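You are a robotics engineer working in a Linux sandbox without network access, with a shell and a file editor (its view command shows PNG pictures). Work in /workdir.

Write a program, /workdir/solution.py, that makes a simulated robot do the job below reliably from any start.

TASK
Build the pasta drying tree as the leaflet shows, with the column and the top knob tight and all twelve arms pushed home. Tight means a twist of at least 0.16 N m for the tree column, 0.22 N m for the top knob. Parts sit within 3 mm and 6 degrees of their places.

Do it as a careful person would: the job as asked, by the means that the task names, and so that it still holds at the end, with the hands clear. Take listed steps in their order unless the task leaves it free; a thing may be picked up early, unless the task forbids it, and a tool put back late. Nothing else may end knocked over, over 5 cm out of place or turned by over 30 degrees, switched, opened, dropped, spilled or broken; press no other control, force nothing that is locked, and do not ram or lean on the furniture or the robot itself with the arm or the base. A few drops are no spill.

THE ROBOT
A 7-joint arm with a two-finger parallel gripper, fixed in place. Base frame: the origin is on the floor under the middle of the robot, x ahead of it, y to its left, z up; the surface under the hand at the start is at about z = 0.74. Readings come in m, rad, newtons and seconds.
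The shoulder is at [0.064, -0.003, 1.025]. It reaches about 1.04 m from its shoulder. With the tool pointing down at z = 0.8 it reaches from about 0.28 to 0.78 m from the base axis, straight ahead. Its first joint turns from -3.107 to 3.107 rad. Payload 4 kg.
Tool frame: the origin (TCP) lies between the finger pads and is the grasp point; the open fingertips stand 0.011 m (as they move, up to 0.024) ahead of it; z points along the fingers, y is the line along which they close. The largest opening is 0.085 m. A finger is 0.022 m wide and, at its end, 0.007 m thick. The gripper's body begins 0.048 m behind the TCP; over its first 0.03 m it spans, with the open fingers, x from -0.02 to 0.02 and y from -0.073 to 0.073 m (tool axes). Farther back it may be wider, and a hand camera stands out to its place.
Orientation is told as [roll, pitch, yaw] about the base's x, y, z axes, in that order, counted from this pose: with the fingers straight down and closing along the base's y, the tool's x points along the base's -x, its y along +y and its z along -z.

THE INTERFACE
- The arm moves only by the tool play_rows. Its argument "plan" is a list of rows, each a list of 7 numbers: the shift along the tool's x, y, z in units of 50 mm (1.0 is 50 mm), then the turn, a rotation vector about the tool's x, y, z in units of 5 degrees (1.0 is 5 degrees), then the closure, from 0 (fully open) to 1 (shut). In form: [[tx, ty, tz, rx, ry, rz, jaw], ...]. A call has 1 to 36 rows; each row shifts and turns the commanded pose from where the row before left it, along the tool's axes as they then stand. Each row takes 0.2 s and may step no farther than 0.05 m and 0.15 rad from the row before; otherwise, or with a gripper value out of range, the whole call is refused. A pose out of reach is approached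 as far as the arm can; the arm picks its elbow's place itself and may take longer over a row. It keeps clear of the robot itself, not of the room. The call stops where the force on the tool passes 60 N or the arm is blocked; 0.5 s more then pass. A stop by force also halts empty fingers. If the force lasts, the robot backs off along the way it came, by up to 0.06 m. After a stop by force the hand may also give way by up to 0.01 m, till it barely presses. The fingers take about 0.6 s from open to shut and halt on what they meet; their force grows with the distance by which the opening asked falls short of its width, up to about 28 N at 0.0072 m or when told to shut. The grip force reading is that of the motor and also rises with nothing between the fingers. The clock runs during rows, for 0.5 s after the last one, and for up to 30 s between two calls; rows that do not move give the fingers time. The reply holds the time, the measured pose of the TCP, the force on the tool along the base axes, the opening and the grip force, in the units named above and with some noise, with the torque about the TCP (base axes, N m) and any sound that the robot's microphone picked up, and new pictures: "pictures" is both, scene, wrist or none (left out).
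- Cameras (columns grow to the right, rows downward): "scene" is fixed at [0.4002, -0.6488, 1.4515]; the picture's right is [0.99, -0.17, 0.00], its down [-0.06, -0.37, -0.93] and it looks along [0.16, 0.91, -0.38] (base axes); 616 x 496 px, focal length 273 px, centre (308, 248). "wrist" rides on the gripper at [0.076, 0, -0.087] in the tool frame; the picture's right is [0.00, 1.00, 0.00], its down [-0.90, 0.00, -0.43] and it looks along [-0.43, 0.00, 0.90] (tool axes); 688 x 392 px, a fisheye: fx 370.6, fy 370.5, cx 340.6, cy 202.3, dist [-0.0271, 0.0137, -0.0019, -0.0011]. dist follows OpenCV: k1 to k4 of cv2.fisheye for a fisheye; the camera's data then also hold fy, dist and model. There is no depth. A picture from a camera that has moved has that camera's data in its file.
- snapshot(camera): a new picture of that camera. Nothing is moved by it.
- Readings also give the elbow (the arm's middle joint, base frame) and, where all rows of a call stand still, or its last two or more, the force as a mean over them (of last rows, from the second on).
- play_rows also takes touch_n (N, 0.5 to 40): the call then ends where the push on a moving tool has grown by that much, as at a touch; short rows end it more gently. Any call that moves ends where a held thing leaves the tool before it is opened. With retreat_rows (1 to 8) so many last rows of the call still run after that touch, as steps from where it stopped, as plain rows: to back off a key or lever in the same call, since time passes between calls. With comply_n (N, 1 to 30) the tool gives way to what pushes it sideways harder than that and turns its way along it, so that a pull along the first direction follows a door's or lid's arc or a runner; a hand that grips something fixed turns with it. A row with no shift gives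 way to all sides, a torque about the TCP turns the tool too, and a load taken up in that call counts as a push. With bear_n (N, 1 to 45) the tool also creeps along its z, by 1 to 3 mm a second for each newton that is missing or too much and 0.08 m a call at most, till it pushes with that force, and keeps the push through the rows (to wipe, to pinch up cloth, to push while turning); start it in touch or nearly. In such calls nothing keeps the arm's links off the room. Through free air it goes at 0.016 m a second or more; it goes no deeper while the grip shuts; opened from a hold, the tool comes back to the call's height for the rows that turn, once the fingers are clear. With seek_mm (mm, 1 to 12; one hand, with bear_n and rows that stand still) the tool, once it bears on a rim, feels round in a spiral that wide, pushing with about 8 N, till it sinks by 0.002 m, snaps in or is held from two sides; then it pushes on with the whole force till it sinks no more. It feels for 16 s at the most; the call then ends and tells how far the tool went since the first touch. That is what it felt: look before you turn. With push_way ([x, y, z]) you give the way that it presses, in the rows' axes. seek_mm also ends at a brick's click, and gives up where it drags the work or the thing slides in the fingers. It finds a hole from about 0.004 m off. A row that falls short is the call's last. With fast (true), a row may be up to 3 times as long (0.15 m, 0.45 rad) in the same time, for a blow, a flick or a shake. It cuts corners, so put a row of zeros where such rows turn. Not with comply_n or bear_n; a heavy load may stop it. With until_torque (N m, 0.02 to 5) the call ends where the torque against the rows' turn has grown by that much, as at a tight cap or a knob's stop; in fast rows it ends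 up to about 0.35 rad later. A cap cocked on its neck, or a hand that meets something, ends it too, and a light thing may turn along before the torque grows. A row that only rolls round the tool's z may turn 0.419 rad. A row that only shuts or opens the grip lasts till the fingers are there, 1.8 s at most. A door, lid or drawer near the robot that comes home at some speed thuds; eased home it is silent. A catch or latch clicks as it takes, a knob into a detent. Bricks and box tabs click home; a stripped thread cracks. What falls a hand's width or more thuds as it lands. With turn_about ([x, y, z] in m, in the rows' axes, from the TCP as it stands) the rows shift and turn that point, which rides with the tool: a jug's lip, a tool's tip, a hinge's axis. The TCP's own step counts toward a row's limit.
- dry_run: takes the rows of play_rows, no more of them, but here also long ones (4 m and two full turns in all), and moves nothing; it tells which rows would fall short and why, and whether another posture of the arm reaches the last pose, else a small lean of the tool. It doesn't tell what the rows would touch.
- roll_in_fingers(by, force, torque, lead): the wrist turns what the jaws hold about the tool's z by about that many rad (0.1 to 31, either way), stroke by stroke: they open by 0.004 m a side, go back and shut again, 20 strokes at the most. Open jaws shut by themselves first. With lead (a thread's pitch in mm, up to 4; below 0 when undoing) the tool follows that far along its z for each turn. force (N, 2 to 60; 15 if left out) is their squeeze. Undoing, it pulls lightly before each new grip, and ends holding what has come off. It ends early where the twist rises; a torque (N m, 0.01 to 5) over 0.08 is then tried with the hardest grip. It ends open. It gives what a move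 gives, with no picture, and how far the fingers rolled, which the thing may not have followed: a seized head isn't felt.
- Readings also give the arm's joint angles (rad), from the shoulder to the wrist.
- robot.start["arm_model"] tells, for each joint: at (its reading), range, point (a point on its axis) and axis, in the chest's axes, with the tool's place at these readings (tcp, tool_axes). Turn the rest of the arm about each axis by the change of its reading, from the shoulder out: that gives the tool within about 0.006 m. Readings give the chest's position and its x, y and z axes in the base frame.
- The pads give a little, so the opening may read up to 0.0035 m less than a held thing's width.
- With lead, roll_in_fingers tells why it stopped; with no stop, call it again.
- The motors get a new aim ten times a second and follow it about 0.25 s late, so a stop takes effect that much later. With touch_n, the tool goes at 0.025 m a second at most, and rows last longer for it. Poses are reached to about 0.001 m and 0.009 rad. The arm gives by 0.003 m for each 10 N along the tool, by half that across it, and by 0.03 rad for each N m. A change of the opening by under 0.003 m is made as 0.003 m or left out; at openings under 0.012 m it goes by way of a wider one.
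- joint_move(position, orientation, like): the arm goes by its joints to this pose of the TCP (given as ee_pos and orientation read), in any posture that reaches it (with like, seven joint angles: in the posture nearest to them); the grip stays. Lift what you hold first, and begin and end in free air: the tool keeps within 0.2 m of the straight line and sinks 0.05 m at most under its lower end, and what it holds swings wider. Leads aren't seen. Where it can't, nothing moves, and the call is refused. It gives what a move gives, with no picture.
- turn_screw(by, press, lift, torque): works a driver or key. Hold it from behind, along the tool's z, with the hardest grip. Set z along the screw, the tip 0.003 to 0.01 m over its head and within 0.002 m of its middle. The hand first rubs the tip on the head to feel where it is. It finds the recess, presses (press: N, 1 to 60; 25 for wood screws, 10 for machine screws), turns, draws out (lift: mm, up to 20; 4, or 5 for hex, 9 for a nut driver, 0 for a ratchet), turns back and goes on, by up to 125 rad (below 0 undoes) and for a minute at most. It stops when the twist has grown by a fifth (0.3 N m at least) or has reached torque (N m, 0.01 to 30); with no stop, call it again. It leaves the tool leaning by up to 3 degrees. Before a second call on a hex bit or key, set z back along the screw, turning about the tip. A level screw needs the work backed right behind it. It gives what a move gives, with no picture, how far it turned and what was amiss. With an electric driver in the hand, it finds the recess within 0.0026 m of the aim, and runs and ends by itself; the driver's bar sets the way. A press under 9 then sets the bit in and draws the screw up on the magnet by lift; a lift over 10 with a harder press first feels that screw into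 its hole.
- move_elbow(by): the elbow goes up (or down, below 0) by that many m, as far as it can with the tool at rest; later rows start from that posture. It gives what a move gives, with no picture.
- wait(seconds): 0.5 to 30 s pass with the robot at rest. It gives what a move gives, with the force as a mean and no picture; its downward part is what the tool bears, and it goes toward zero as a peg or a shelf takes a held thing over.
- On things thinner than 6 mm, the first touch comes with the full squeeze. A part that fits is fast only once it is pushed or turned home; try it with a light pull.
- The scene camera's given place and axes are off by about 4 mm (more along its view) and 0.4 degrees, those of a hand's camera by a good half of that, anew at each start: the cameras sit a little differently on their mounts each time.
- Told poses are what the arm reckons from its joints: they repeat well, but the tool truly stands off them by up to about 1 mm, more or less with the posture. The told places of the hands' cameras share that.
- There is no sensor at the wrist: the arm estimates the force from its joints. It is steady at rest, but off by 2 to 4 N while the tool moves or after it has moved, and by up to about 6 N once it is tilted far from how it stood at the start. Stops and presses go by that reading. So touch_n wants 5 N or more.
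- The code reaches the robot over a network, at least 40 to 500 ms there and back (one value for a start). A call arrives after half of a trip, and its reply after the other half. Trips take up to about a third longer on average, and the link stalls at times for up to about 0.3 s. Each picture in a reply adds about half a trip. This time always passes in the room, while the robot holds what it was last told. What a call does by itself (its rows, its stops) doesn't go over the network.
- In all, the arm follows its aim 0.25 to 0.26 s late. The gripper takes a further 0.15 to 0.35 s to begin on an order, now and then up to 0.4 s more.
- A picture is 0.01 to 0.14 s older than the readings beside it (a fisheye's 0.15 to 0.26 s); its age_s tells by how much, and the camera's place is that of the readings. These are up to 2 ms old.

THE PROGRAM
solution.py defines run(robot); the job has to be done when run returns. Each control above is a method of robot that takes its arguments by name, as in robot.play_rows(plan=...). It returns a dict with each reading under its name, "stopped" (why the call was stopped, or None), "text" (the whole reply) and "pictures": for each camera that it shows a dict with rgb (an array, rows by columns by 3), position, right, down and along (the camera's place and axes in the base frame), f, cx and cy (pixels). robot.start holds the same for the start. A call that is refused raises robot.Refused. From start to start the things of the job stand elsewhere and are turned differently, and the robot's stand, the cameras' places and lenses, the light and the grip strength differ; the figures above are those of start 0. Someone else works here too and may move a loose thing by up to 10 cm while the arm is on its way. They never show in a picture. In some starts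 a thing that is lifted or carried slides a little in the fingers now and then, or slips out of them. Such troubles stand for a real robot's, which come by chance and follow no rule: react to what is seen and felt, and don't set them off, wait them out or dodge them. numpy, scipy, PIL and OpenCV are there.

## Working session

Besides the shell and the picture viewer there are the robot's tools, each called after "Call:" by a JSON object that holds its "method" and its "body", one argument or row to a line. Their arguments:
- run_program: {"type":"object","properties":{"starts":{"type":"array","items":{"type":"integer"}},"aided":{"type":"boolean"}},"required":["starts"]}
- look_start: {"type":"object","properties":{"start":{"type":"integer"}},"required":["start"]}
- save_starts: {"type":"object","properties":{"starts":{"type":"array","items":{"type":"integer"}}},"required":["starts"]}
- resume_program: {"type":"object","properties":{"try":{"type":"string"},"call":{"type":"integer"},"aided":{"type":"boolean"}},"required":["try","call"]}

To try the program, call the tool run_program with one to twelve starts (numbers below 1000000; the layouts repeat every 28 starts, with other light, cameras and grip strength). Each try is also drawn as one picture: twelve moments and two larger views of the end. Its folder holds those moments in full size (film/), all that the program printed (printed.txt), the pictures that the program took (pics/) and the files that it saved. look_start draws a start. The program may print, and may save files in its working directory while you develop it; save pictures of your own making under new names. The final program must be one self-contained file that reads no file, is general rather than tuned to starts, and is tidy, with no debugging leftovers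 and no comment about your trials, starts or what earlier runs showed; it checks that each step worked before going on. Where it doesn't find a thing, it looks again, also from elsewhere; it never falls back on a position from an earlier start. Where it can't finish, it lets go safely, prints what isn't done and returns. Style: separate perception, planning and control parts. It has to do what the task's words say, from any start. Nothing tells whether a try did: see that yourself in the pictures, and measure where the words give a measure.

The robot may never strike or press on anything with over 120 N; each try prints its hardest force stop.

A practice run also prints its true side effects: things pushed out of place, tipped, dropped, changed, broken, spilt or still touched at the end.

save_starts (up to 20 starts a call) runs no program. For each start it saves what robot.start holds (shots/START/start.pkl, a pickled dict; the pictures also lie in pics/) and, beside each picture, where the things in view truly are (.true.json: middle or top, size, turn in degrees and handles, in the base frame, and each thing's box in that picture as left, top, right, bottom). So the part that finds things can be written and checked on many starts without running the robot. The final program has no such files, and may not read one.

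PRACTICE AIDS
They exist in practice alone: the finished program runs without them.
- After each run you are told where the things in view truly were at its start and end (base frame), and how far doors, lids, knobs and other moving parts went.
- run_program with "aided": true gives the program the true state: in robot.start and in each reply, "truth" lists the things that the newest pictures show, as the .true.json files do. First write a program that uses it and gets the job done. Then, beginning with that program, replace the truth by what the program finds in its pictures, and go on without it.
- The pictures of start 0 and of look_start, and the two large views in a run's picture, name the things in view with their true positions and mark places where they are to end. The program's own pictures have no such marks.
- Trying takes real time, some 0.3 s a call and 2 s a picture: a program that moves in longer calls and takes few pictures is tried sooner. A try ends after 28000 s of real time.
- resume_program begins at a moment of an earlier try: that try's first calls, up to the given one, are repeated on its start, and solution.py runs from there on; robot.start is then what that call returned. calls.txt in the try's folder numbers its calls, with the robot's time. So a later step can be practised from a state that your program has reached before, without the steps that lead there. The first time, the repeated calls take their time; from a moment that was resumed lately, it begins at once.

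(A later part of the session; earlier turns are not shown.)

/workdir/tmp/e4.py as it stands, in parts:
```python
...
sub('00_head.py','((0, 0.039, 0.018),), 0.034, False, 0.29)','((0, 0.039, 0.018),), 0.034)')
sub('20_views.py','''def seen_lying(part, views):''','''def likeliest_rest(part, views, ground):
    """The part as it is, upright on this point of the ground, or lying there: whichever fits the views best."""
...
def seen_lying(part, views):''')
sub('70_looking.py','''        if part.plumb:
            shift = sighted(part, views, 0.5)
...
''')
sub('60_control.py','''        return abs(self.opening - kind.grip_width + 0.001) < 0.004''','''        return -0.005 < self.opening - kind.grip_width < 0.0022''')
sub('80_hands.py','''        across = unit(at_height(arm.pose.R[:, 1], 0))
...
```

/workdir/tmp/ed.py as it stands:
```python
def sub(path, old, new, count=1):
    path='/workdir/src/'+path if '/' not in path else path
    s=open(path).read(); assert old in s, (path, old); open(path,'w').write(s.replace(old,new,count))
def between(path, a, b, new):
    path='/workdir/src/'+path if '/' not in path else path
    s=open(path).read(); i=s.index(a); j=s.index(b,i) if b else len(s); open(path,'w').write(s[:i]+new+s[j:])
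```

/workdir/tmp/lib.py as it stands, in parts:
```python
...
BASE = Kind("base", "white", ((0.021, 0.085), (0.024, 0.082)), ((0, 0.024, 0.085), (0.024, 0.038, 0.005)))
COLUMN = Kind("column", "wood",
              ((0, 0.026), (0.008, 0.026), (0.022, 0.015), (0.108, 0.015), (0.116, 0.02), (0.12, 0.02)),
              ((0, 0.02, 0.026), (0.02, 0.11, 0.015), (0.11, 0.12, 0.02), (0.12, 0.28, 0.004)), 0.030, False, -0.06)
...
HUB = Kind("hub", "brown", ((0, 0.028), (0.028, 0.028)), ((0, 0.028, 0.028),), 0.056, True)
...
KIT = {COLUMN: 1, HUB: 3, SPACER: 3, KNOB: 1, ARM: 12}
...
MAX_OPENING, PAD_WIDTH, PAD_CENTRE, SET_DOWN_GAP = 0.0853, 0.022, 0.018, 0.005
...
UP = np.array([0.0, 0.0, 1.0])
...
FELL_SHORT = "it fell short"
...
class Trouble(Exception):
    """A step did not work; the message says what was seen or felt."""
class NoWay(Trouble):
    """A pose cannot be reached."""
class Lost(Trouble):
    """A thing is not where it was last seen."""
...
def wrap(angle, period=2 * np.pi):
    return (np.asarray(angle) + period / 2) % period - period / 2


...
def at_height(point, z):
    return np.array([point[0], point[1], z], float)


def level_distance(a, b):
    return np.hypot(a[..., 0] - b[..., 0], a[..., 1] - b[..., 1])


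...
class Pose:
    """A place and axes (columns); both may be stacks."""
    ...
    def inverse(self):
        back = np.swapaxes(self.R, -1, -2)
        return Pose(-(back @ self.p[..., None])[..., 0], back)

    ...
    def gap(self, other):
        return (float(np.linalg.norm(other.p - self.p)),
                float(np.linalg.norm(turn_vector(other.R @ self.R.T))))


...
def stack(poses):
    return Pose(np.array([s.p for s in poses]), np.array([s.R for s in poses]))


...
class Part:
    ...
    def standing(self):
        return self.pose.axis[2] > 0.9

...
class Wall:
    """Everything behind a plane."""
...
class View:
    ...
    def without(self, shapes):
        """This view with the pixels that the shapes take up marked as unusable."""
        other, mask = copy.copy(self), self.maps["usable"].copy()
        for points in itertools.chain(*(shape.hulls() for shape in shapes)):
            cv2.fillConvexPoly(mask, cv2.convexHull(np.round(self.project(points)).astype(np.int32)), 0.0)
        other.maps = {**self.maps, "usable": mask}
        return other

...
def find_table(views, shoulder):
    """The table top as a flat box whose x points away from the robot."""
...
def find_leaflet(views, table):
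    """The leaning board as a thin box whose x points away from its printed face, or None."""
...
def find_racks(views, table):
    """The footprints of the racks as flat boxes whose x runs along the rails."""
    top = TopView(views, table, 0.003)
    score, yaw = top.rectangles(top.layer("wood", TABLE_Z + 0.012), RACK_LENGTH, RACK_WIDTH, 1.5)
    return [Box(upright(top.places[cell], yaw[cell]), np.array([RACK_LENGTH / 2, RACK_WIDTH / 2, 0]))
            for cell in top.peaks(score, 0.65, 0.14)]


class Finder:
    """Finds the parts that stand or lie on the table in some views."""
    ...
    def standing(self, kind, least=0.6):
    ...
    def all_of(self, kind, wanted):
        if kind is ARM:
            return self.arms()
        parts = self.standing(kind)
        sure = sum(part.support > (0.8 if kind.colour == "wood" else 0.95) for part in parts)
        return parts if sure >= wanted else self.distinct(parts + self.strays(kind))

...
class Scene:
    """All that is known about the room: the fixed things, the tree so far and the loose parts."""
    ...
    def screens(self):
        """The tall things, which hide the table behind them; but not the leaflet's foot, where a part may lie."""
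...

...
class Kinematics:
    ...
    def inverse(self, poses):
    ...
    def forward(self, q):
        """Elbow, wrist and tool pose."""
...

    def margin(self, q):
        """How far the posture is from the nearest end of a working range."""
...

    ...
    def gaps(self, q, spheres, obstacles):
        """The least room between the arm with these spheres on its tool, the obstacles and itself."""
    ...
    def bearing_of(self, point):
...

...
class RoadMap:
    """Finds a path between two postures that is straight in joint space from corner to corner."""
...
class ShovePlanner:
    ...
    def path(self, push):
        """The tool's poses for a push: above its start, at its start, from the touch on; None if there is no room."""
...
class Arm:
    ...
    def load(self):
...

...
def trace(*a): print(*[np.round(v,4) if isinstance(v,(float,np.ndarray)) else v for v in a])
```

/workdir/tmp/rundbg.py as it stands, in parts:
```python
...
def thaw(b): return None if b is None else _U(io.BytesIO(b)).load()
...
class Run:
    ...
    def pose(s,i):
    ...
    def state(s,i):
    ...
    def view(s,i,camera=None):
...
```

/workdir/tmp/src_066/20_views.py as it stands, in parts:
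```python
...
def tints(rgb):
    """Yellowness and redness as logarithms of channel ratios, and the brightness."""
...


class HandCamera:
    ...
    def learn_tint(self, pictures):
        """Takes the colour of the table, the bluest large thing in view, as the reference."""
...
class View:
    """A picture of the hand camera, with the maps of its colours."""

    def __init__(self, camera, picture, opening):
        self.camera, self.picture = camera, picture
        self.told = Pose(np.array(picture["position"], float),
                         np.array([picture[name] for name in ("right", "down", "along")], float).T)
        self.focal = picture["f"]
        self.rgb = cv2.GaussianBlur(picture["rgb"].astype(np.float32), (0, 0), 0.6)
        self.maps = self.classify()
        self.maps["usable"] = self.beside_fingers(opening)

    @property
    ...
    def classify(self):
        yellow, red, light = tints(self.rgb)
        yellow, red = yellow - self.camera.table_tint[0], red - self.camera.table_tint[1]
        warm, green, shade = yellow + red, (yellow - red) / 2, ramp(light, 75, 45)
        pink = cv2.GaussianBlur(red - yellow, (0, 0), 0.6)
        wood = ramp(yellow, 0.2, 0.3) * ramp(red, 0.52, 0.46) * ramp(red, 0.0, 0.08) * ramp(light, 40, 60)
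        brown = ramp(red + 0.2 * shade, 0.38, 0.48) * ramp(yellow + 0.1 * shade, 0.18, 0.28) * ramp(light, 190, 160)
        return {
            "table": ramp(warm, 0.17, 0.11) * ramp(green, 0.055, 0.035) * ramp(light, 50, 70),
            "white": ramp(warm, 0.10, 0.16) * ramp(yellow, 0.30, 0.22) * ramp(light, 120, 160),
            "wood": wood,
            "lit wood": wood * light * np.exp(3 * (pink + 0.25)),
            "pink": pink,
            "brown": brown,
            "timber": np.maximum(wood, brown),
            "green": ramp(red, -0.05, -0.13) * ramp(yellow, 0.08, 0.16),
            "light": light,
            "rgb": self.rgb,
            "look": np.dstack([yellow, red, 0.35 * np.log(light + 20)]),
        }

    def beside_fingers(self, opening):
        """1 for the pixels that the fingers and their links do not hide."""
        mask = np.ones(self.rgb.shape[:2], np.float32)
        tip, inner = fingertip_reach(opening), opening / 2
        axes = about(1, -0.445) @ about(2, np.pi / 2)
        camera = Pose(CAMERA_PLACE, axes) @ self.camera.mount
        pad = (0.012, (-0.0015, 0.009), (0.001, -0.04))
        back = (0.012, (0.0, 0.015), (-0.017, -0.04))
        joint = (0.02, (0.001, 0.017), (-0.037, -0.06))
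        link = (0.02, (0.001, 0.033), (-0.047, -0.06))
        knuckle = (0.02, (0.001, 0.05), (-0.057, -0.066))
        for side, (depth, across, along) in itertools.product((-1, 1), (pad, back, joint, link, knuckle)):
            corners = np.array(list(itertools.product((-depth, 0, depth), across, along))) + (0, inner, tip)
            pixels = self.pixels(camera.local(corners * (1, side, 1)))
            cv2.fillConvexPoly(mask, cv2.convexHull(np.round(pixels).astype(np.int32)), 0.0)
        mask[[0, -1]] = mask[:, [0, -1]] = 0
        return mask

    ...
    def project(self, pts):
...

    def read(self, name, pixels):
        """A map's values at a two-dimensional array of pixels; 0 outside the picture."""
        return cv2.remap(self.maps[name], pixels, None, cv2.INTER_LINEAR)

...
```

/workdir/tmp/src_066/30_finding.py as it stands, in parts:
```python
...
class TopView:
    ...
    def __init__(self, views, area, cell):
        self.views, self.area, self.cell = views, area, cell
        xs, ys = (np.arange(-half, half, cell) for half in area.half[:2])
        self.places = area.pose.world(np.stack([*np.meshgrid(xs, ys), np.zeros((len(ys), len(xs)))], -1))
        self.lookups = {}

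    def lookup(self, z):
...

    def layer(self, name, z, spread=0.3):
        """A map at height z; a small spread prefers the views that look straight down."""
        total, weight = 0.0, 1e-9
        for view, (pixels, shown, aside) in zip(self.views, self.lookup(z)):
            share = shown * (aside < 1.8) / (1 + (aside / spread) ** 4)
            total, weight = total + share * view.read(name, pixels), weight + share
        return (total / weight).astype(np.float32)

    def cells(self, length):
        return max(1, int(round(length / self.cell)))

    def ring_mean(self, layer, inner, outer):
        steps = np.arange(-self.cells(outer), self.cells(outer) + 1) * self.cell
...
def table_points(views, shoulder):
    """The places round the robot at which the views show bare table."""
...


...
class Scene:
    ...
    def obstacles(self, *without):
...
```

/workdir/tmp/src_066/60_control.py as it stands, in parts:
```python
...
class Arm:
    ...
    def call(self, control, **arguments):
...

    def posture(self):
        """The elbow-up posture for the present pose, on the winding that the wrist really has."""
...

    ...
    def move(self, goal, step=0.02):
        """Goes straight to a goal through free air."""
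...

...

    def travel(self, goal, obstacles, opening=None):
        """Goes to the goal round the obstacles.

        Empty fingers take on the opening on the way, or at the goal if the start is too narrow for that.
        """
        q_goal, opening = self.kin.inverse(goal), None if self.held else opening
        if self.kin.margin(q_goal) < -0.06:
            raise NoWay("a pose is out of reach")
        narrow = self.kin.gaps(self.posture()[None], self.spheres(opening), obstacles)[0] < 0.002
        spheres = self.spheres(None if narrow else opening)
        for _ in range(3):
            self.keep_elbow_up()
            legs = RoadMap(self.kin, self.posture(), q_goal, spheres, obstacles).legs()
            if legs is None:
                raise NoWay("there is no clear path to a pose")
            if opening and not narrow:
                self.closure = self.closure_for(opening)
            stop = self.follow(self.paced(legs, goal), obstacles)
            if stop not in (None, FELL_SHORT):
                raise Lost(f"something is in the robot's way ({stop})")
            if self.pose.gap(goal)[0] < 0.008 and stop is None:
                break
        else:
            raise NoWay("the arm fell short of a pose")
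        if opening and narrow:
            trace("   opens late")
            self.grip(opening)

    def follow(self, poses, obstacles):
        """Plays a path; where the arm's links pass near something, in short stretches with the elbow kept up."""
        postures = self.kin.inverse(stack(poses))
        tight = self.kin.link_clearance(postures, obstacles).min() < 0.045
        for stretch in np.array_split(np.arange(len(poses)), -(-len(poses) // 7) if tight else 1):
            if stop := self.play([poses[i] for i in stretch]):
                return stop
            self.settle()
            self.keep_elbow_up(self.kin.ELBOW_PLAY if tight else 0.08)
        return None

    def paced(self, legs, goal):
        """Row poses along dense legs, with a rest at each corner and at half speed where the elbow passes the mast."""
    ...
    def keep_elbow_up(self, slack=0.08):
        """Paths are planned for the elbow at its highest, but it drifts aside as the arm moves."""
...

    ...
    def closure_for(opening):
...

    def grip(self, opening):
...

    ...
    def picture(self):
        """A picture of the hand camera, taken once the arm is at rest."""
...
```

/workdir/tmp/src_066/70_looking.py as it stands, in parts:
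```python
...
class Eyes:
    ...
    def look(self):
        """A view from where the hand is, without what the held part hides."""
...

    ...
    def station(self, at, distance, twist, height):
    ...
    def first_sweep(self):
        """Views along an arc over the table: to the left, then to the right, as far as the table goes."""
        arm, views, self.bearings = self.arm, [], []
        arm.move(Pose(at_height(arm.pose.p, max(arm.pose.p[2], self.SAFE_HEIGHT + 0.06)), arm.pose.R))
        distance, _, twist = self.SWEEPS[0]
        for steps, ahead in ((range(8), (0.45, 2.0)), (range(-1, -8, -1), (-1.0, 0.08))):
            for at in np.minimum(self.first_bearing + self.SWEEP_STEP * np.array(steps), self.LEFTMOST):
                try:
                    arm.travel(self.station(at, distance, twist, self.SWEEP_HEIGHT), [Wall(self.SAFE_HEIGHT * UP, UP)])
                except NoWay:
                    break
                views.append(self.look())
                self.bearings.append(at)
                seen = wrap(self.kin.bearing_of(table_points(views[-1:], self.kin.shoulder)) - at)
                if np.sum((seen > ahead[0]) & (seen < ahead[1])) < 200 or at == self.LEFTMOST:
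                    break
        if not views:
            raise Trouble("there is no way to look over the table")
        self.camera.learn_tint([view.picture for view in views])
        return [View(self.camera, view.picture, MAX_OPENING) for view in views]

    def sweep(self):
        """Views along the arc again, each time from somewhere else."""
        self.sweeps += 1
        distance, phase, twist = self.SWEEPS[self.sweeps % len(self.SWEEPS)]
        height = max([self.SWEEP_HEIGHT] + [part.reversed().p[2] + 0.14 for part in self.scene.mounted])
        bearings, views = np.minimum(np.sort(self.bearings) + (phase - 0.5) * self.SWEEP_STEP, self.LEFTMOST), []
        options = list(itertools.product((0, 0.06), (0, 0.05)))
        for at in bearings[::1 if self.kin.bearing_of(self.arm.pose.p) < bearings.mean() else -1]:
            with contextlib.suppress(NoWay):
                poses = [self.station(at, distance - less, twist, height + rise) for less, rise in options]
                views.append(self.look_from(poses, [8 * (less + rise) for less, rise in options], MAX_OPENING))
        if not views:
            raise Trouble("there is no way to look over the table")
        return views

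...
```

Call:
{"method": "save_starts", "body": {
  "starts": [41,69,97,125,153,181,209,237,265,293,500,501,502,503,504,505,506,507,508,509]
}}

```text
shots/41: start.pkl, pics/000_scene.true.json, pics/000_wrist.true.json
shots/69: start.pkl, pics/000_scene.true.json, pics/000_wrist.true.json
shots/97: start.pkl, pics/000_scene.true.json, pics/000_wrist.true.json
shots/125: start.pkl, pics/000_scene.true.json, pics/000_wrist.true.json
shots/153: start.pkl, pics/000_scene.true.json, pics/000_wrist.true.json
shots/181: start.pkl, pics/000_scene.true.json, pics/000_wrist.true.json
shots/209: start.pkl, pics/000_scene.true.json, pics/000_wrist.true.json
shots/237: start.pkl, pics/000_scene.true.json, pics/000_wrist.true.json
shots/265: start.pkl, pics/000_scene.true.json, pics/000_wrist.true.json
shots/293: start.pkl, pics/000_scene.true.json, pics/000_wrist.true.json
shots/500: start.pkl, pics/000_scene.true.json, pics/000_wrist.true.json
shots/501: start.pkl, pics/000_scene.true.json, pics/000_wrist.true.json
shots/502: start.pkl, pics/000_scene.true.json, pics/000_wrist.true.json
shots/503: start.pkl, pics/000_scene.true.json, pics/000_wrist.true.json
shots/504: start.pkl, pics/000_scene.true.json, pics/000_wrist.true.json
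shots/505: start.pkl, pics/000_scene.true.json, pics/000_wrist.true.json
shots/506: start.pkl, pics/000_scene.true.json, pics/000_wrist.true.json
shots/507: start.pkl, pics/000_scene.true.json, pics/000_wrist.true.json
shots/508: start.pkl, pics/000_scene.true.json, pics/000_wrist.true.json
shots/509: start.pkl, pics/000_scene.true.json, pics/000_wrist.true.json
```

```bash
cd /workdir/tmp; python3 - <<'EOF'
import pickle,glob,numpy as np
np.set_printoptions(precision=3,suppress=True,linewidth=200)
for f in sorted(glob.glob('/workdir/shots/*/start.pkl'),key=lambda f:int(f.split('/')[-2])):
    s=pickle.load(open(f,'rb')); n=int(f.split('/')[-2])
    print(n,n%28,np.array(s['joint angles']),np.array(s['ee_pos']),np.array(s['elbow']),np.array(s['orientation']))
print(s['arm_model'])
EOF
for s in 36 37 39 59; do python3 -c "
from rundbg import *
r=Run('066_start$s'); print(len(r.calls), r.calls[len(r.calls)]['n'], bool(r.calls[len(r.calls)]['pic']))"; ls -la ../runs/066_start$s/.link; done
```

```text
0 0 [ 0.963  0.255 -0.002  1.7    0.002  1.182  2.176] [0.287 0.328 1.004] [0.125 0.084 1.432] [ 0.001 -0.003 -0.002]
1 1 [-0.56   0.211  0.202  1.805 -0.047  1.131 -2.363] [ 0.34  -0.247  0.992] [ 0.133 -0.052  1.436] [0. 0. 0.]
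2 2 [-0.876  0.265  0.005  1.503 -0.002  1.374 -2.26 ] [ 0.328 -0.322  1.06 ] [ 0.127 -0.088  1.431] [0. 0. 0.]
3 3 [ 1.035  0.328 -0.021  1.623  0.007  1.19   2.082] [0.271 0.371 0.997] [0.134 0.114 1.423] [0. 0. 0.]
4 4 [-0.913  0.267  0.005  1.477 -0.002  1.398 -2.224] [ 0.318 -0.333  1.067] [ 0.124 -0.091  1.431] [0.    0.    0.002]
5 5 [-0.606  0.436  0.176  1.473 -0.08   1.241 -2.347] [ 0.418 -0.312  0.993] [ 0.204 -0.106  1.406] [0.002 0.    0.002]
6 6 [ 0.044  0.475 -0.674  1.405  0.295  1.363  2.419] [0.476 0.21  1.029] [0.249 0.001 1.401] [0. 0. 0.]
7 7 [ 0.445  0.162 -0.281  1.597  0.045  1.389  2.41 ] [0.348 0.235 1.074] [0.122 0.024 1.44 ] [0. 0. 0.]
8 8 [-0.113  0.506 -0.717  1.157  0.325  1.587  2.609] [0.526 0.135 1.092] [ 0.259 -0.03   1.395] [0. 0. 0.]
9 9 [-0.403  0.597 -0.955  1.395  0.485  1.395  2.59 ] [0.532 0.069 1.014] [ 0.27  -0.099  1.376] [ 0.    -0.002  0.   ]
10 10 [ 0.539  0.363 -0.164  1.333  0.058  1.45   2.442] [0.424 0.278 1.072] [0.19  0.071 1.419] [0. 0. 0.]
11 11 [ 1.36   0.307 -0.023  1.684  0.009  1.15   1.758] [0.139 0.406 0.988] [0.092 0.123 1.426] [ 0.    -0.002  0.   ]
12 12 [0.965 0.311 0.002 1.618 0.    1.213 2.18 ] [0.3   0.348 1.006] [0.138 0.103 1.425] [0.    0.    0.002]
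13 13 [ 1.07   0.29  -0.024  1.473  0.007  1.377  2.047] [0.258 0.381 1.058] [0.122 0.103 1.428] [0.002 0.    0.   ]
41 13 [ 2.1   -0.838  1.365  1.637  0.82   1.677  2.424] [ 0.457 -0.052  1.04 ] [ 0.225 -0.261  1.311] [ 0.    -0.002  0.   ]
69 13 [ 0.105  0.22   0.389  1.539 -0.086  1.4   -2.852] [ 0.452 -0.078  1.071] [0.154 0.004 1.435] [0.002 0.    0.   ]
97 13 [ 1.187  0.415  0.005  1.494 -0.002  1.232  1.96 ] [0.235 0.432 0.996] [0.129 0.155 1.41 ] [0. 0. 0.]
125 13 [ 1.367  0.346 -0.026  1.496  0.009  1.299  1.751] [0.141 0.438 1.027] [0.094 0.138 1.421] [0.002 0.    0.   ]
153 13 [ 1.194  0.291  0.026  1.4   -0.007  1.45   1.974] [0.225 0.401 1.08 ] [0.11  0.111 1.428] [0. 0. 0.]
181 13 [ 0.92   0.332 -0.063  1.525  0.021  1.285  2.157] [0.308 0.36  1.025] [0.147 0.105 1.423] [ 0.     0.    -0.002]
209 13 [-0.504  0.476 -0.958  1.583  0.403  1.292  2.628] [0.483 0.056 1.008] [ 0.221 -0.098  1.401] [-0.002 -0.004  0.   ]
237 13 [-0.499  0.62  -0.916  1.415  0.494  1.346  2.705] [0.543 0.013 0.993] [ 0.267 -0.122  1.37 ] [0. 0. 0.]
265 13 [-0.562  0.438 -1.22   1.44   0.41   1.545  2.505] [0.451 0.092 1.093] [ 0.201 -0.1    1.408] [0. 0. 0.]
293 13 [ 0.977  0.269 -0.019  1.407  0.005  1.464  2.145] [0.291 0.356 1.088] [0.127 0.09  1.43 ] [0. 0. 0.]
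500 24 [ 0.08   0.284 -0.597  1.485  0.159  1.422  2.459] [0.411 0.204 1.074] [0.175 0.003 1.43 ] [0.    0.002 0.   ]
501 25 [-0.817  0.817 -1.703  1.583  0.81   1.658  2.285] [0.46 0.01 1.04] [ 0.258 -0.229  1.318] [ 0.     0.    -0.001]
502 26 [-0.539  0.443 -1.23   1.442  0.417  1.545  2.473] [0.449 0.102 1.092] [ 0.205 -0.098  1.407] [ 0.    -0.002  0.002]
503 27 [ 0.641  0.335 -0.145  1.513  0.049  1.297  2.349] [0.381 0.298 1.028] [0.174 0.078 1.422] [ 0.     0.    -0.002]
504 0 [ 0.789  0.283 -0.115  1.688  0.035  1.173  2.229] [0.318 0.313 0.998] [0.146 0.079 1.429] [0. 0. 0.]
505 1 [ 0.471  0.45  -0.202  1.208  0.089  1.492  2.48 ] [0.468 0.276 1.07 ] [0.225 0.078 1.404] [0. 0. 0.]
506 2 [-1.339  0.37   0.014  1.592 -0.005  1.18  -1.787] [ 0.159 -0.432  0.988] [ 0.09  -0.149  1.417] [0. 0. 0.]
507 3 [-0.63   0.436 -1.117  1.587  0.398  1.37   2.611] [0.457 0.053 1.039] [ 0.194 -0.109  1.409] [0. 0. 0.]
508 4 [ 0.513  0.225 -0.236  1.525  0.052  1.395  2.389] [0.365 0.257 1.071] [0.144 0.041 1.435] [0.    0.    0.002]
509 5 [-0.564  0.485  0.267  1.388 -0.129  1.281 -2.304] [ 0.431 -0.33   0.997] [ 0.224 -0.11   1.396] [-0.002 -0.002  0.   ]
{'at': [-0.56374, 0.48607, 0.26756, 1.38806, -0.12915, 1.28194, -2.30383], 'range': [[-3.05433, 3.05433], [-2.19911, 2.19911], [-3.05433, 3.05433], [0.03491, 2.53073], [-3.05433, 3.05433], [-2.04204, 2.04204], [-3.05433, 3.05433]], 'point': [[0.06, 0.0, -0.1284], [0.0571, -0.0045, 0.0], [0.1368, -0.0624, 0.186], [0.2244, -0.1106, 0.3712], [0.3627, -0.2548, 0.3116], [0.4308, -0.3302, 0.2817], [0.4312, -0.3304, 0.1142]], 'axis': [[0.0, 0.0, 1.0], [0.5344, 0.8452, 0.0], [-0.3948, 0.2496, -0.8842], [0.7129, 0.6903, -0.1235], [-0.6416, 0.7132, 0.2824], [0.7434, 0.6688, 0.0002], [-0.0019, 0.0018, 1.0]], 'slides': [False, False, False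, False, False, False, False], 'tcp': [0.4315, -0.3307, -0.0278], 'tool_axes': [[-1.0, 0.0004, -0.0019], [0.0004, 1.0, -0.0018], [0.0019, -0.0018, -1.0]]}
19 play_rows True
total 172
drwxr-xr-x 2 agent agent 4096 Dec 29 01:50 .
drwxr-xr-x 4 agent agent 4096 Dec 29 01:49 ..
-rw-r--r-- 1 agent agent 1638 Jan  1  1970 answer0
-rw-r--r-- 1 agent agent  925 Jan  1  1970 answer1
-rw-r--r-- 1 agent agent 1003 Jan  1  1970 answer10
-rw-r--r-- 1 agent agent 1032 Jan  1  1970 answer11
-rw-r--r-- 1 agent agent 1001 Jan  1  1970 answer12
-rw-r--r-- 1 agent agent 1030 Jan  1  1970 answer13
-rw-r--r-- 1 agent agent  999 Jan  1  1970 answer14
-rw-r--r-- 1 agent agent 1020 Jan  1  1970 answer15
-rw-r--r-- 1 agent agent  989 Jan  1  1970 answer16
-rw-r--r-- 1 agent agent 1018 Jan  1  1970 answer17
-rw-r--r-- 1 agent agent 1005 Jan  1  1970 answer18
-rw-r--r-- 1 agent agent 1028 Jan  1  1970 answer19
-rw-r--r-- 1 agent agent  997 Jan  1  1970 answer2
-rw-r--r-- 1 agent agent 1022 Jan  1  1970 answer3
-rw-r--r-- 1 agent agent 1001 Jan  1  1970 answer4
-rw-r--r-- 1 agent agent 1024 Jan  1  1970 answer5
-rw-r--r-- 1 agent agent 1007 Jan  1  1970 answer6
-rw-r--r-- 1 agent agent 1028 Jan  1  1970 answer7
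-rw-r--r-- 1 agent agent 1011 Jan  1  1970 answer8
-rw-r--r-- 1 agent agent 1036 Jan  1  1970 answer9
-rw-r--r-- 1 agent agent  201 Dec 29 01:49 call1
-rw-r--r-- 1 agent agent  847 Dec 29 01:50 call10
-rw-r--r-- 1 agent agent  114 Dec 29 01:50 call11
-rw-r--r-- 1 agent agent  846 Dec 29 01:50 call12
-rw-r--r-- 1 agent agent  114 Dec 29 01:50 call13
-rw-r--r-- 1 agent agent  826 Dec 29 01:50 call14
-rw-r--r-- 1 agent agent  114 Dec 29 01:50 call15
-rw-r--r-- 1 agent agent  849 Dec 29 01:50 call16
-rw-r--r-- 1 agent agent  114 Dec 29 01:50 call17
-rw-r--r-- 1 agent agent 4824 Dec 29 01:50 call18
-rw-r--r-- 1 agent agent  114 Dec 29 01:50 call19
-rw-r--r-- 1 agent agent  717 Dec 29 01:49 call2
-rw-r--r-- 1 agent agent  114 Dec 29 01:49 call3
-rw-r--r-- 1 agent agent  856 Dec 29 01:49 call4
-rw-r--r-- 1 agent agent  114 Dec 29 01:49 call5
-rw-r--r-- 1 agent agent  835 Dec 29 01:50 call6
-rw-r--r-- 1 agent agent  114 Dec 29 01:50 call7
-rw-r--r-- 1 agent agent  837 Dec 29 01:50 call8
-rw-r--r-- 1 agent agent  114 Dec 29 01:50 call9
-rw-r--r-- 1 agent agent    6 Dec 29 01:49 pid
-rw-r--r-- 1 agent agent    0 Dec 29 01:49 up
19 play_rows True
total 172
drwxr-xr-x 2 agent agent 4096 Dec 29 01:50 .
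drwxr-xr-x 4 agent agent 4096 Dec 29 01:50 ..
-rw-r--r-- 1 agent agent 1664 Jan  1  1970 answer0
-rw-r--r-- 1 agent agent  941 Jan  1  1970 answer1
-rw-r--r-- 1 agent agent 1009 Jan  1  1970 answer10
-rw-r--r-- 1 agent agent 1018 Jan  1  1970 answer11
-rw-r--r-- 1 agent agent  997 Jan  1  1970 answer12
-rw-r--r-- 1 agent agent 1026 Jan  1  1970 answer13
-rw-r--r-- 1 agent agent 1017 Jan  1  1970 answer14
-rw-r--r-- 1 agent agent 1044 Jan  1  1970 answer15
-rw-r--r-- 1 agent agent 1013 Jan  1  1970 answer16
-rw-r--r-- 1 agent agent 1036 Jan  1  1970 answer17
-rw-r--r-- 1 agent agent 1025 Jan  1  1970 answer18
-rw-r--r-- 1 agent agent 1042 Jan  1  1970 answer19
-rw-r--r-- 1 agent agent 1015 Jan  1  1970 answer2
-rw-r--r-- 1 agent agent 1044 Jan  1  1970 answer3
-rw-r--r-- 1 agent agent 1005 Jan  1  1970 answer4
-rw-r--r-- 1 agent agent 1030 Jan  1  1970 answer5
-rw-r--r-- 1 agent agent 1005 Jan  1  1970 answer6
-rw-r--r-- 1 agent agent 1034 Jan  1  1970 answer7
-rw-r--r-- 1 agent agent 1009 Jan  1  1970 answer8
-rw-r--r-- 1 agent agent 1030 Jan  1  1970 answer9
-rw-r--r-- 1 agent agent  277 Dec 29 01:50 call1
-rw-r--r-- 1 agent agent  844 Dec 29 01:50 call10
-rw-r--r-- 1 agent agent  114 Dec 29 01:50 call11
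-rw-r--r-- 1 agent agent  793 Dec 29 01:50 call12
-rw-r--r-- 1 agent agent  114 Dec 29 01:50 call13
-rw-r--r-- 1 agent agent  854 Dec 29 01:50 call14
-rw-r--r-- 1 agent agent  114 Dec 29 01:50 call15
-rw-r--r-- 1 agent agent 1067 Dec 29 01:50 call16
-rw-r--r-- 1 agent agent  114 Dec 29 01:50 call17
-rw-r--r-- 1 agent agent 4815 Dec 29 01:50 call18
-rw-r--r-- 1 agent agent  114 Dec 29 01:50 call19
-rw-r--r-- 1 agent agent 1697 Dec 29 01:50 call2
-rw-r--r-- 1 agent agent  114 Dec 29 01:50 call3
-rw-r--r-- 1 agent agent  848 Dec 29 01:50 call4
-rw-r--r-- 1 agent agent  114 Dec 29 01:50 call5
-rw-r--r-- 1 agent agent  859 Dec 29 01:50 call6
-rw-r--r-- 1 agent agent  114 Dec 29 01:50 call7
-rw-r--r-- 1 agent agent  859 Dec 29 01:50 call8
-rw-r--r-- 1 agent agent  114 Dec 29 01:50 call9
-rw-r--r-- 1 agent agent    6 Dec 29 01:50 pid
-rw-r--r-- 1 agent agent    0 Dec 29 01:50 up
17 play_rows True
total 152
drwxr-xr-x 2 agent agent 4096 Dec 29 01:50 .
drwxr-xr-x 4 agent agent 4096 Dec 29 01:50 ..
-rw-r--r-- 1 agent agent 1638 Jan  1  1970 answer0
-rw-r--r-- 1 agent agent  917 Jan  1  1970 answer1
-rw-r--r-- 1 agent agent 1005 Jan  1  1970 answer10
-rw-r--r-- 1 agent agent 1030 Jan  1  1970 answer11
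-rw-r--r-- 1 agent agent 1009 Jan  1  1970 answer12
-rw-r--r-- 1 agent agent 1034 Jan  1  1970 answer13
-rw-r--r-- 1 agent agent 1007 Jan  1  1970 answer14
-rw-r--r-- 1 agent agent 1032 Jan  1  1970 answer15
-rw-r--r-- 1 agent agent 1013 Jan  1  1970 answer16
-rw-r--r-- 1 agent agent 1044 Jan  1  1970 answer17
-rw-r--r-- 1 agent agent 1009 Jan  1  1970 answer2
-rw-r--r-- 1 agent agent 1032 Jan  1  1970 answer3
-rw-r--r-- 1 agent agent 1009 Jan  1  1970 answer4
-rw-r--r-- 1 agent agent 1032 Jan  1  1970 answer5
-rw-r--r-- 1 agent agent  999 Jan  1  1970 answer6
-rw-r--r-- 1 agent agent 1026 Jan  1  1970 answer7
-rw-r--r-- 1 agent agent 1009 Jan  1  1970 answer8
-rw-r--r-- 1 agent agent 1036 Jan  1  1970 answer9
-rw-r--r-- 1 agent agent  165 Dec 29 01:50 call1
-rw-r--r-- 1 agent agent  818 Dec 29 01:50 call10
-rw-r--r-- 1 agent agent  114 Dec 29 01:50 call11
-rw-r--r-- 1 agent agent  853 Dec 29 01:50 call12
-rw-r--r-- 1 agent agent  114 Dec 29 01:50 call13
-rw-r--r-- 1 agent agent  787 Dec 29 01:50 call14
-rw-r--r-- 1 agent agent  114 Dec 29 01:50 call15
-rw-r--r-- 1 agent agent  829 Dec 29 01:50 call16
-rw-r--r-- 1 agent agent  114 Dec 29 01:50 call17
-rw-r--r-- 1 agent agent 3572 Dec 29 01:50 call2
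-rw-r--r-- 1 agent agent  114 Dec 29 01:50 call3
-rw-r--r-- 1 agent agent  840 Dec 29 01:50 call4
-rw-r--r-- 1 agent agent  114 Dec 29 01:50 call5
-rw-r--r-- 1 agent agent  785 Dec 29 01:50 call6
-rw-r--r-- 1 agent agent  114 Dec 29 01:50 call7
-rw-r--r-- 1 agent agent  799 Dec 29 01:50 call8
-rw-r--r-- 1 agent agent  114 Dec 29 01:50 call9
-rw-r--r-- 1 agent agent    6 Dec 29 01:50 pid
-rw-r--r-- 1 agent agent    0 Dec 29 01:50 up
18 play_rows True
total 164
drwxr-xr-x 2 agent agent 4096 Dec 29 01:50 .
drwxr-xr-x 4 agent agent 4096 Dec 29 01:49 ..
-rw-r--r-- 1 agent agent 1645 Jan  1  1970 answer0
-rw-r--r-- 1 agent agent  921 Jan  1  1970 answer1
-rw-r--r-- 1 agent agent 1032 Jan  1  1970 answer10
-rw-r--r-- 1 agent agent 1017 Jan  1  1970 answer11
-rw-r--r-- 1 agent agent 1030 Jan  1  1970 answer12
-rw-r--r-- 1 agent agent 1005 Jan  1  1970 answer13
-rw-r--r-- 1 agent agent 1030 Jan  1  1970 answer14
-rw-r--r-- 1 agent agent 1011 Jan  1  1970 answer15
-rw-r--r-- 1 agent agent 1038 Jan  1  1970 answer16
-rw-r--r-- 1 agent agent 1017 Jan  1  1970 answer17
-rw-r--r-- 1 agent agent 1040 Jan  1  1970 answer18
-rw-r--r-- 1 agent agent  907 Jan  1  1970 answer2
-rw-r--r-- 1 agent agent 1011 Jan  1  1970 answer3
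-rw-r--r-- 1 agent agent 1034 Jan  1  1970 answer4
-rw-r--r-- 1 agent agent  999 Jan  1  1970 answer5
-rw-r--r-- 1 agent agent 1028 Jan  1  1970 answer6
-rw-r--r-- 1 agent agent  989 Jan  1  1970 answer7
-rw-r--r-- 1 agent agent 1012 Jan  1  1970 answer8
-rw-r--r-- 1 agent agent  999 Jan  1  1970 answer9
-rw-r--r-- 1 agent agent  413 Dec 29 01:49 call1
-rw-r--r-- 1 agent agent  114 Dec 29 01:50 call10
-rw-r--r-- 1 agent agent  839 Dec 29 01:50 call11
-rw-r--r-- 1 agent agent  114 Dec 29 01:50 call12
-rw-r--r-- 1 agent agent 3021 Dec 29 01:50 call13
-rw-r--r-- 1 agent agent  114 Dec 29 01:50 call14
-rw-r--r-- 1 agent agent  852 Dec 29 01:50 call15
-rw-r--r-- 1 agent agent  114 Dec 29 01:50 call16
-rw-r--r-- 1 agent agent  781 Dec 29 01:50 call17
-rw-r--r-- 1 agent agent  114 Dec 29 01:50 call18
-rw-r--r-- 1 agent agent   58 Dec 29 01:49 call2
-rw-r--r-- 1 agent agent 5058 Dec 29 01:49 call3
-rw-r--r-- 1 agent agent  114 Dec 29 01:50 call4
-rw-r--r-- 1 agent agent  842 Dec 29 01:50 call5
-rw-r--r-- 1 agent agent  114 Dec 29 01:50 call6
-rw-r--r-- 1 agent agent  851 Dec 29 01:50 call7
-rw-r--r-- 1 agent agent  114 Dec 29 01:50 call8
-rw-r--r-- 1 agent agent  807 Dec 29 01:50 call9
-rw-r--r-- 1 agent agent    6 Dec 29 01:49 pid
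-rw-r--r-- 1 agent agent    0 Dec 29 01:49 up
```

```bash
cd /workdir/tmp; cat > t_flip.py <<'EOF'
from rundbg import *
import os
for d in sorted(os.listdir('/workdir/runs')):
    if d>='047' and os.path.exists(f'/workdir/runs/{d}/calls.pkl'):
        rr=Run(d); kin=thaw(rr.states[0][2])['kin']
        ids=list(rr.calls); Q=np.array([rr.calls[i]['r']['joint angles'] for i in ids])
        q=kin.inverse(stack([rr.pose(i) for i in ids]))
        off=np.abs(Q[:,0]-q[:,0]); k=np.argmax(off)
        m=off>1.2
        print(d,'max off %.2f j2 %.2f pitch %.2f call %d'%(off[k],Q[k,1],q[k,1],ids[k]),'| n>1.2:',m.sum(),'max|j2| there',np.abs(Q[m,1]).max(initial=0))
EOF
python3 t_flip.py
cat > t_mem.py <<'EOF'
from rundbg import *
import resource,time,sys
lib.trace=lambda *a:None
r=Run(sys.argv[1]); rss=lambda:resource.getrusage(resource.RUSAGE_SELF).ru_maxrss//1024
st=r.state(r.pics[0]); print('loaded',rss())
end=[k for k,n,_ in r.states if k>0][0]
ps=[i for i in r.pics if i<=end]; cam=r.state(end)['camera']
views=[r.view(i,cam) for i in ps]; print(len(views),'views',rss())
sc=Scene(st['kin'].shoulder)
sc.table=find_table(views[:-5],sc.shoulder); print('table',rss())
sc.leaflet=find_leaflet(views[:-5],sc.table); print('leaflet',rss())
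sc.racks=find_racks([v.without(sc.screens()) for v in views],sc.table); print('racks',rss())
f=Finder(views[:-5],sc); sc.base=f.standing(BASE)[0]; f.standing(COLUMN); f.standing(HUB); print('first finder',rss())
for k,n in KIT.items():
    t=time.time(); print(k.name,[round(p.support,3) for p in Finder(views,sc).all_of(k,n)],rss(),round(time.time()-t,1))
EOF
python3 t_mem.py 066_start35
```

```text
047_start14 max off 0.76 j2 0.43 pitch 0.25 call 582 | n>1.2: 0 max|j2| there 0.0
047_start15 max off 0.76 j2 1.03 pitch 0.25 call 113 | n>1.2: 0 max|j2| there 0.0
048_start16 max off 0.47 j2 0.75 pitch 0.52 call 12 | n>1.2: 0 max|j2| there 0.0
048_start17 max off 0.85 j2 0.58 pitch 0.27 call 1 | n>1.2: 0 max|j2| there 0.0
loaded 82
13 views 319
table 349
leaflet 349
racks 358
first finder 510
column [0.693] 722 4.8
hub [0.999, 0.848, 0.629] 722 2.5
spacer [0.804, 0.722, 0.481] 722 2.0
knob [0.975] 722 0.6
arm [0.997, 0.952, 0.972, 0.994, 0.914, 0.972, 0.982, 0.929, 0.917, 0.859, 0.852, 0.712] 722 10.8Traceback (most recent call last):
  File "/workdir/tmp/t_flip.py", line 5, in <module>
    rr=Run(d); kin=thaw(rr.states[0][2])['kin']
                        ~~~~~~~~~^^^
IndexError: list index out of range
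```

```bash
cd /workdir/tmp; sed -i 's/if d>=.047. and os.path.exists(f.\/workdir\/runs\/{d}\/calls.pkl.):/if d>="047" and os.path.exists(f"\/workdir\/runs\/{d}\/states.pkl"):/' t_flip.py; python3 t_flip.py | awk '$4>0.9'; grep -n "\.rgb\|\.maps\|lookup" ../src/*.py
cat > e_67.py <<'EOF'
from ed import *
sub('20_views.py','''    """A picture of the hand camera, with the maps of its colours."""
''','''    """A picture of the hand camera, with the maps of its colours; these are packed as integers to save memory."""
''')
sub('20_views.py','''        self.rgb = cv2.GaussianBlur(picture["rgb"].astype(np.float32), (0, 0), 0.6)
        self.maps = self.classify()
        self.maps["usable"] = self.beside_fingers(opening)
''','''        maps = {**self.classify(), "usable": self.beside_fingers(opening)}
        self.scales = {name: np.float32(max(np.abs(values).max(), 1) / 30000) for name, values in maps.items()}
        self.maps = {name: np.round(values / self.scales[name]).astype(np.int16) for name, values in maps.items()}
''')
sub('20_views.py','''        yellow, red, light = tints(self.rgb)
''','''        rgb = cv2.GaussianBlur(self.picture["rgb"].astype(np.float32), (0, 0), 0.6)
        yellow, red, light = tints(rgb)
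''')
sub('20_views.py','"rgb": self.rgb,','"rgb": rgb,')
sub('20_views.py','np.ones(self.rgb.shape[:2], np.float32)','np.ones(self.picture["rgb"].shape[:2], np.float32)')
sub('20_views.py','return cv2.remap(self.maps[name], pixels, None, cv2.INTER_LINEAR)','return self.scales[name] * cv2.remap(self.maps[name], pixels, None, cv2.INTER_LINEAR)')
between('30_finding.py','        self.lookups = {}\n','    def cells(self','''
    def layer(self, name, z, spread=0.3):
        """A map at height z; a small spread prefers the views that look straight down."""
        pts, total, weight = self.places * (1, 1, 0) + z * UP, 0.0, 1e-9
        for view in self.views:
            pixels, eye = view.project(pts), view.pose.p
            aside = level_distance(pts, eye) / (eye[2] - z)
            share = (view.read("usable", pixels) > 0.99) * (aside < 1.8) / (1 + (aside / spread) ** 4)
            total, weight = total + share * view.read(name, pixels), weight + share
        return (total / weight).astype(np.float32)

''')
between('70_looking.py','        arm, views, self.bearings = self.arm, [], []','    def sweep(self)','''        arm, pictures = self.arm, {}
        arm.move(Pose(at_height(arm.pose.p, max(arm.pose.p[2], self.SAFE_HEIGHT + 0.06)), arm.pose.R))
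        distance, _, twist = self.SWEEPS[0]
        for steps, ahead in ((range(8), (0.45, 2.0)), (range(-1, -8, -1), (-1.0, 0.08))):
            for at in np.minimum(self.first_bearing + self.SWEEP_STEP * np.array(steps), self.LEFTMOST):
                try:
                    arm.travel(self.station(at, distance, twist, self.SWEEP_HEIGHT), [Wall(self.SAFE_HEIGHT * UP, UP)])
                except NoWay:
                    break
                view = self.look()
                pictures[at] = view.picture
                seen = wrap(self.kin.bearing_of(table_points([view], self.kin.shoulder)) - at)
                if np.sum((seen > ahead[0]) & (seen < ahead[1])) < 200 or at == self.LEFTMOST:
                    break
        if not pictures:
            raise Trouble("there is no way to look over the table")
        self.bearings = list(pictures)
        self.camera.learn_tint(pictures.values())
        return [View(self.camera, picture, MAX_OPENING) for picture in pictures.values()]

''')
between('60_control.py','    def travel(self, goal','    def follow(self','''    def travel(self, goal, obstacles, opening=None):
        """Goes to the goal round the obstacles.

        Empty fingers take on the opening on the way, or at the goal if the start is too narrow for that.
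        """
        opening = None if self.held else opening
        if self.kin.margin(self.kin.inverse(goal)) < -0.06:
            raise NoWay("a pose is out of reach")
        self.face_forwards(obstacles)
        narrow = self.kin.gaps(self.posture()[None], self.spheres(opening), obstacles)[0] < 0.002
        self.route(goal, obstacles, None if narrow else opening)
        if opening and narrow:
            trace("   opens late")
            self.grip(opening)

    def route(self, goal, obstacles, opening=None):
        """Plans and follows a path to the goal, and anew from where the arm falls short."""
        spheres = self.spheres(opening)
        for _ in range(3):
            self.keep_elbow_up()
            legs = RoadMap(self.kin, self.posture(), self.kin.inverse(goal), spheres, obstacles).legs()
            if legs is None:
                raise NoWay("there is no clear path to a pose")
            if opening:
                self.closure = self.closure_for(opening)
            stop = self.follow(self.paced(legs, goal), obstacles)
            if stop not in (None, FELL_SHORT):
                raise Lost(f"something is in the robot's way ({stop})")
            if self.pose.gap(goal)[0] < 0.008 and stop is None:
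                return
        raise NoWay("the arm fell short of a pose")

    def face_forwards(self, obstacles):
        """Turns the first joint round if it faces away from the hand, where it would soon come to its end.

        That is done with the upper arm upright, so that the hand stays where it is.
        """
        q, joints = self.posture(), self.reply["joint angles"]
        if abs(joints[0] - q[0]) > 2.0 and abs(joints[1]) > 0.2:
            q[1:5] = 0.0, 1.35, 0.0, np.pi - 1.35
            self.route(self.kin.forward(q)[2], obstacles)
            self.call("move_elbow", by=0.3)
            trace("   facing", np.array(self.reply["joint angles"]) * 100, self.pose.p * 1e3)
            self.call("joint_move", position=self.reply["ee_pos"], orientation=self.reply["orientation"],
                      like=np.insert(q, 2, 0.0).tolist())
            trace("   faced", np.array(self.reply["joint angles"]) * 100, self.pose.p * 1e3)
            self.aim = self.pose

''')
EOF
python3 e_67.py; cd ..; ./build.sh; cd tmp; python3 t_mem.py 066_start35
```

```text
050_start16 max off 1.54 j2 0.18 pitch -0.04 call 27 | n>1.2: 3 max|j2| there 0.244
051_start16 max off 1.57 j2 0.17 pitch -0.04 call 27 | n>1.2: 3 max|j2| there 0.236
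054_start20 max off 1.18 j2 -0.21 pitch -0.12 call 552 | n>1.2: 0 max|j2| there 0.0
055_start23 max off 0.92 j2 -0.17 pitch -0.10 call 528 | n>1.2: 0 max|j2| there 0.0
060_start29 max off 0.98 j2 0.13 pitch 0.04 call 520 | n>1.2: 0 max|j2| there 0.0
064_start20 max off 1.00 j2 0.72 pitch 0.19 call 74 | n>1.2: 0 max|j2| there 0.0
066_start41 max off 2.89 j2 -0.54 pitch 0.52 call 17 | n>1.2: 91 max|j2| there 0.988
../src/20_views.py:35:        self.rgb = cv2.GaussianBlur(picture["rgb"].astype(np.float32), (0, 0), 0.6)
../src/20_views.py:36:        self.maps = self.classify()
../src/20_views.py:37:        self.maps["usable"] = self.beside_fingers(opening)
../src/20_views.py:44:        yellow, red, light = tints(self.rgb)
../src/20_views.py:60:            "rgb": self.rgb,
../src/20_views.py:66:        mask = np.ones(self.rgb.shape[:2], np.float32)
../src/20_views.py:84:        other, mask = copy.copy(self), self.maps["usable"].copy()
../src/20_views.py:87:        other.maps = {**self.maps, "usable": mask}
../src/20_views.py:103:        return cv2.remap(self.maps[name], pixels, None, cv2.INTER_LINEAR)
../src/30_finding.py:12:        self.lookups = {}
../src/30_finding.py:14:    def lookup(self, z):
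../src/30_finding.py:16:        if z not in self.lookups:
../src/30_finding.py:18:            self.lookups[z] = []
../src/30_finding.py:22:                self.lookups[z].append((pixels, shown, (level_distance(pts, eye) / (eye[2] - z)).astype(np.float32)))
../src/30_finding.py:23:        return self.lookups[z]
../src/30_finding.py:28:        for view, (pixels, shown, aside) in zip(self.views, self.lookup(z)):
loaded 82
13 views 250
table 259
leaflet 259
racks 259
first finder 294
column [0.697] 307 4.7
hub [0.999, 0.848, 0.625] 307 2.5
spacer [0.81, 0.733, 0.482] 307 2.6
knob [0.975] 307 0.6
arm [0.997, 0.951, 0.972, 0.994, 0.907, 0.973, 0.982, 0.929, 0.917, 0.859, 0.851, 0.712] 309 12.6
```

```bash
cd /workdir/tmp; python3 - <<'EOF'
from ed import *
sub('60_control.py','if abs(joints[0] - q[0]) > 2.0 and','if abs(joints[0] - q[0]) > 1.8 and')
EOF
cd ..; for s in 35 38 40; do echo == $s; grep -E "TROUBLE|!|shove|opens late|tighten|rolled 1.00" runs/066_start$s/trace.txt | grep -v "roll_in_fingers stopped" | cut -c1-170; done; ./build.sh final && python3 tmp/lint.py; ./build.sh
```

```text
== 35
[57 295s c89] tighten 0.59 stopped in row 16: the torque grew by the amount asked; the commanded pose is now the measured one [-0.3, -0.24, -0.3] [-2.2  2.6  0.8] 34.90
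[61 302s c89] tighten 0.06 stopped in row 3: the torque grew by the amount asked; the commanded pose is now the measured one [-0.02, 0.06, -0.22] [-1.8  1.8 -1. ] 34.40
[65 309s c89] tighten 0.05 stopped in row 3: the torque grew by the amount asked; the commanded pose is now the measured one [-0.13, -0.03, -0.28] [-2.5  1.7 -0.7] 35.00
[69 316s c89] tighten 0.19 stopped in row 6: the torque grew by the amount asked; the commanded pose is now the measured one [0.13, -0.04, 0.02] [-2.2  2.1 -1.4] 27.80
[212 886s c112] rolled 1.00 0.40 0.02 the twist at the wrist rose to the torque asked for [0.4487 0.265  1.0611]
== 38
[80 316s c100] tighten 0.16 stopped in row 5: the torque grew by the amount asked; the commanded pose is now the measured one [-0.05, 0.23, 0.11] [ 1.  -0.2 -0.2] 43.80
[84 322s c100] tighten 0.18 stopped in row 6: the torque grew by the amount asked; the commanded pose is now the measured one [-0.11, 0.03, -0.06] [-0.5 -0.9  1.7] 43.60
[88 334s c100] tighten 0.67 stopped in row 18: the torque grew by the amount asked; the commanded pose is now the measured one [-0.29, 0.32, 0.19] [2.  0.3 1.7] 27.90
[229 873s c122] rolled 1.00 0.40 0.02 the twist at the wrist rose to the torque asked for [0.5406 0.0919 1.0624]
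== 40
[57 313s c104] tighten 0.24 stopped in row 8: the torque grew by the amount asked; the commanded pose is now the measured one [-0.22, -0.21, -0.06] [ 1.8 -0.2  4.9] 32.90
[61 321s c104] tighten 0.12 stopped in row 5: the torque grew by the amount asked; the commanded pose is now the measured one [-0.04, -0.14, -0.24] [ 2.3 -1.   4.3] 33.10
[65 333s c104] tighten 0.65 stopped in row 17: the torque grew by the amount asked; the commanded pose is now the measured one [-0.26, -0.16, 0.1] [1.7 0.1 3.5] 19.50
[186 634s c125] TROUBLE the fingers closed to 0 mm and not on the knob
[239 959s c144] rolled 1.00 0.40 0.04 the twist at the wrist rose to the torque asked for [0.333  0.2542 1.0612]
[320 1122s c158] TROUBLE the arm has shifted in the fingers
[384 1237s c162] TROUBLE the arm does not go into its hole
2868 lines
```

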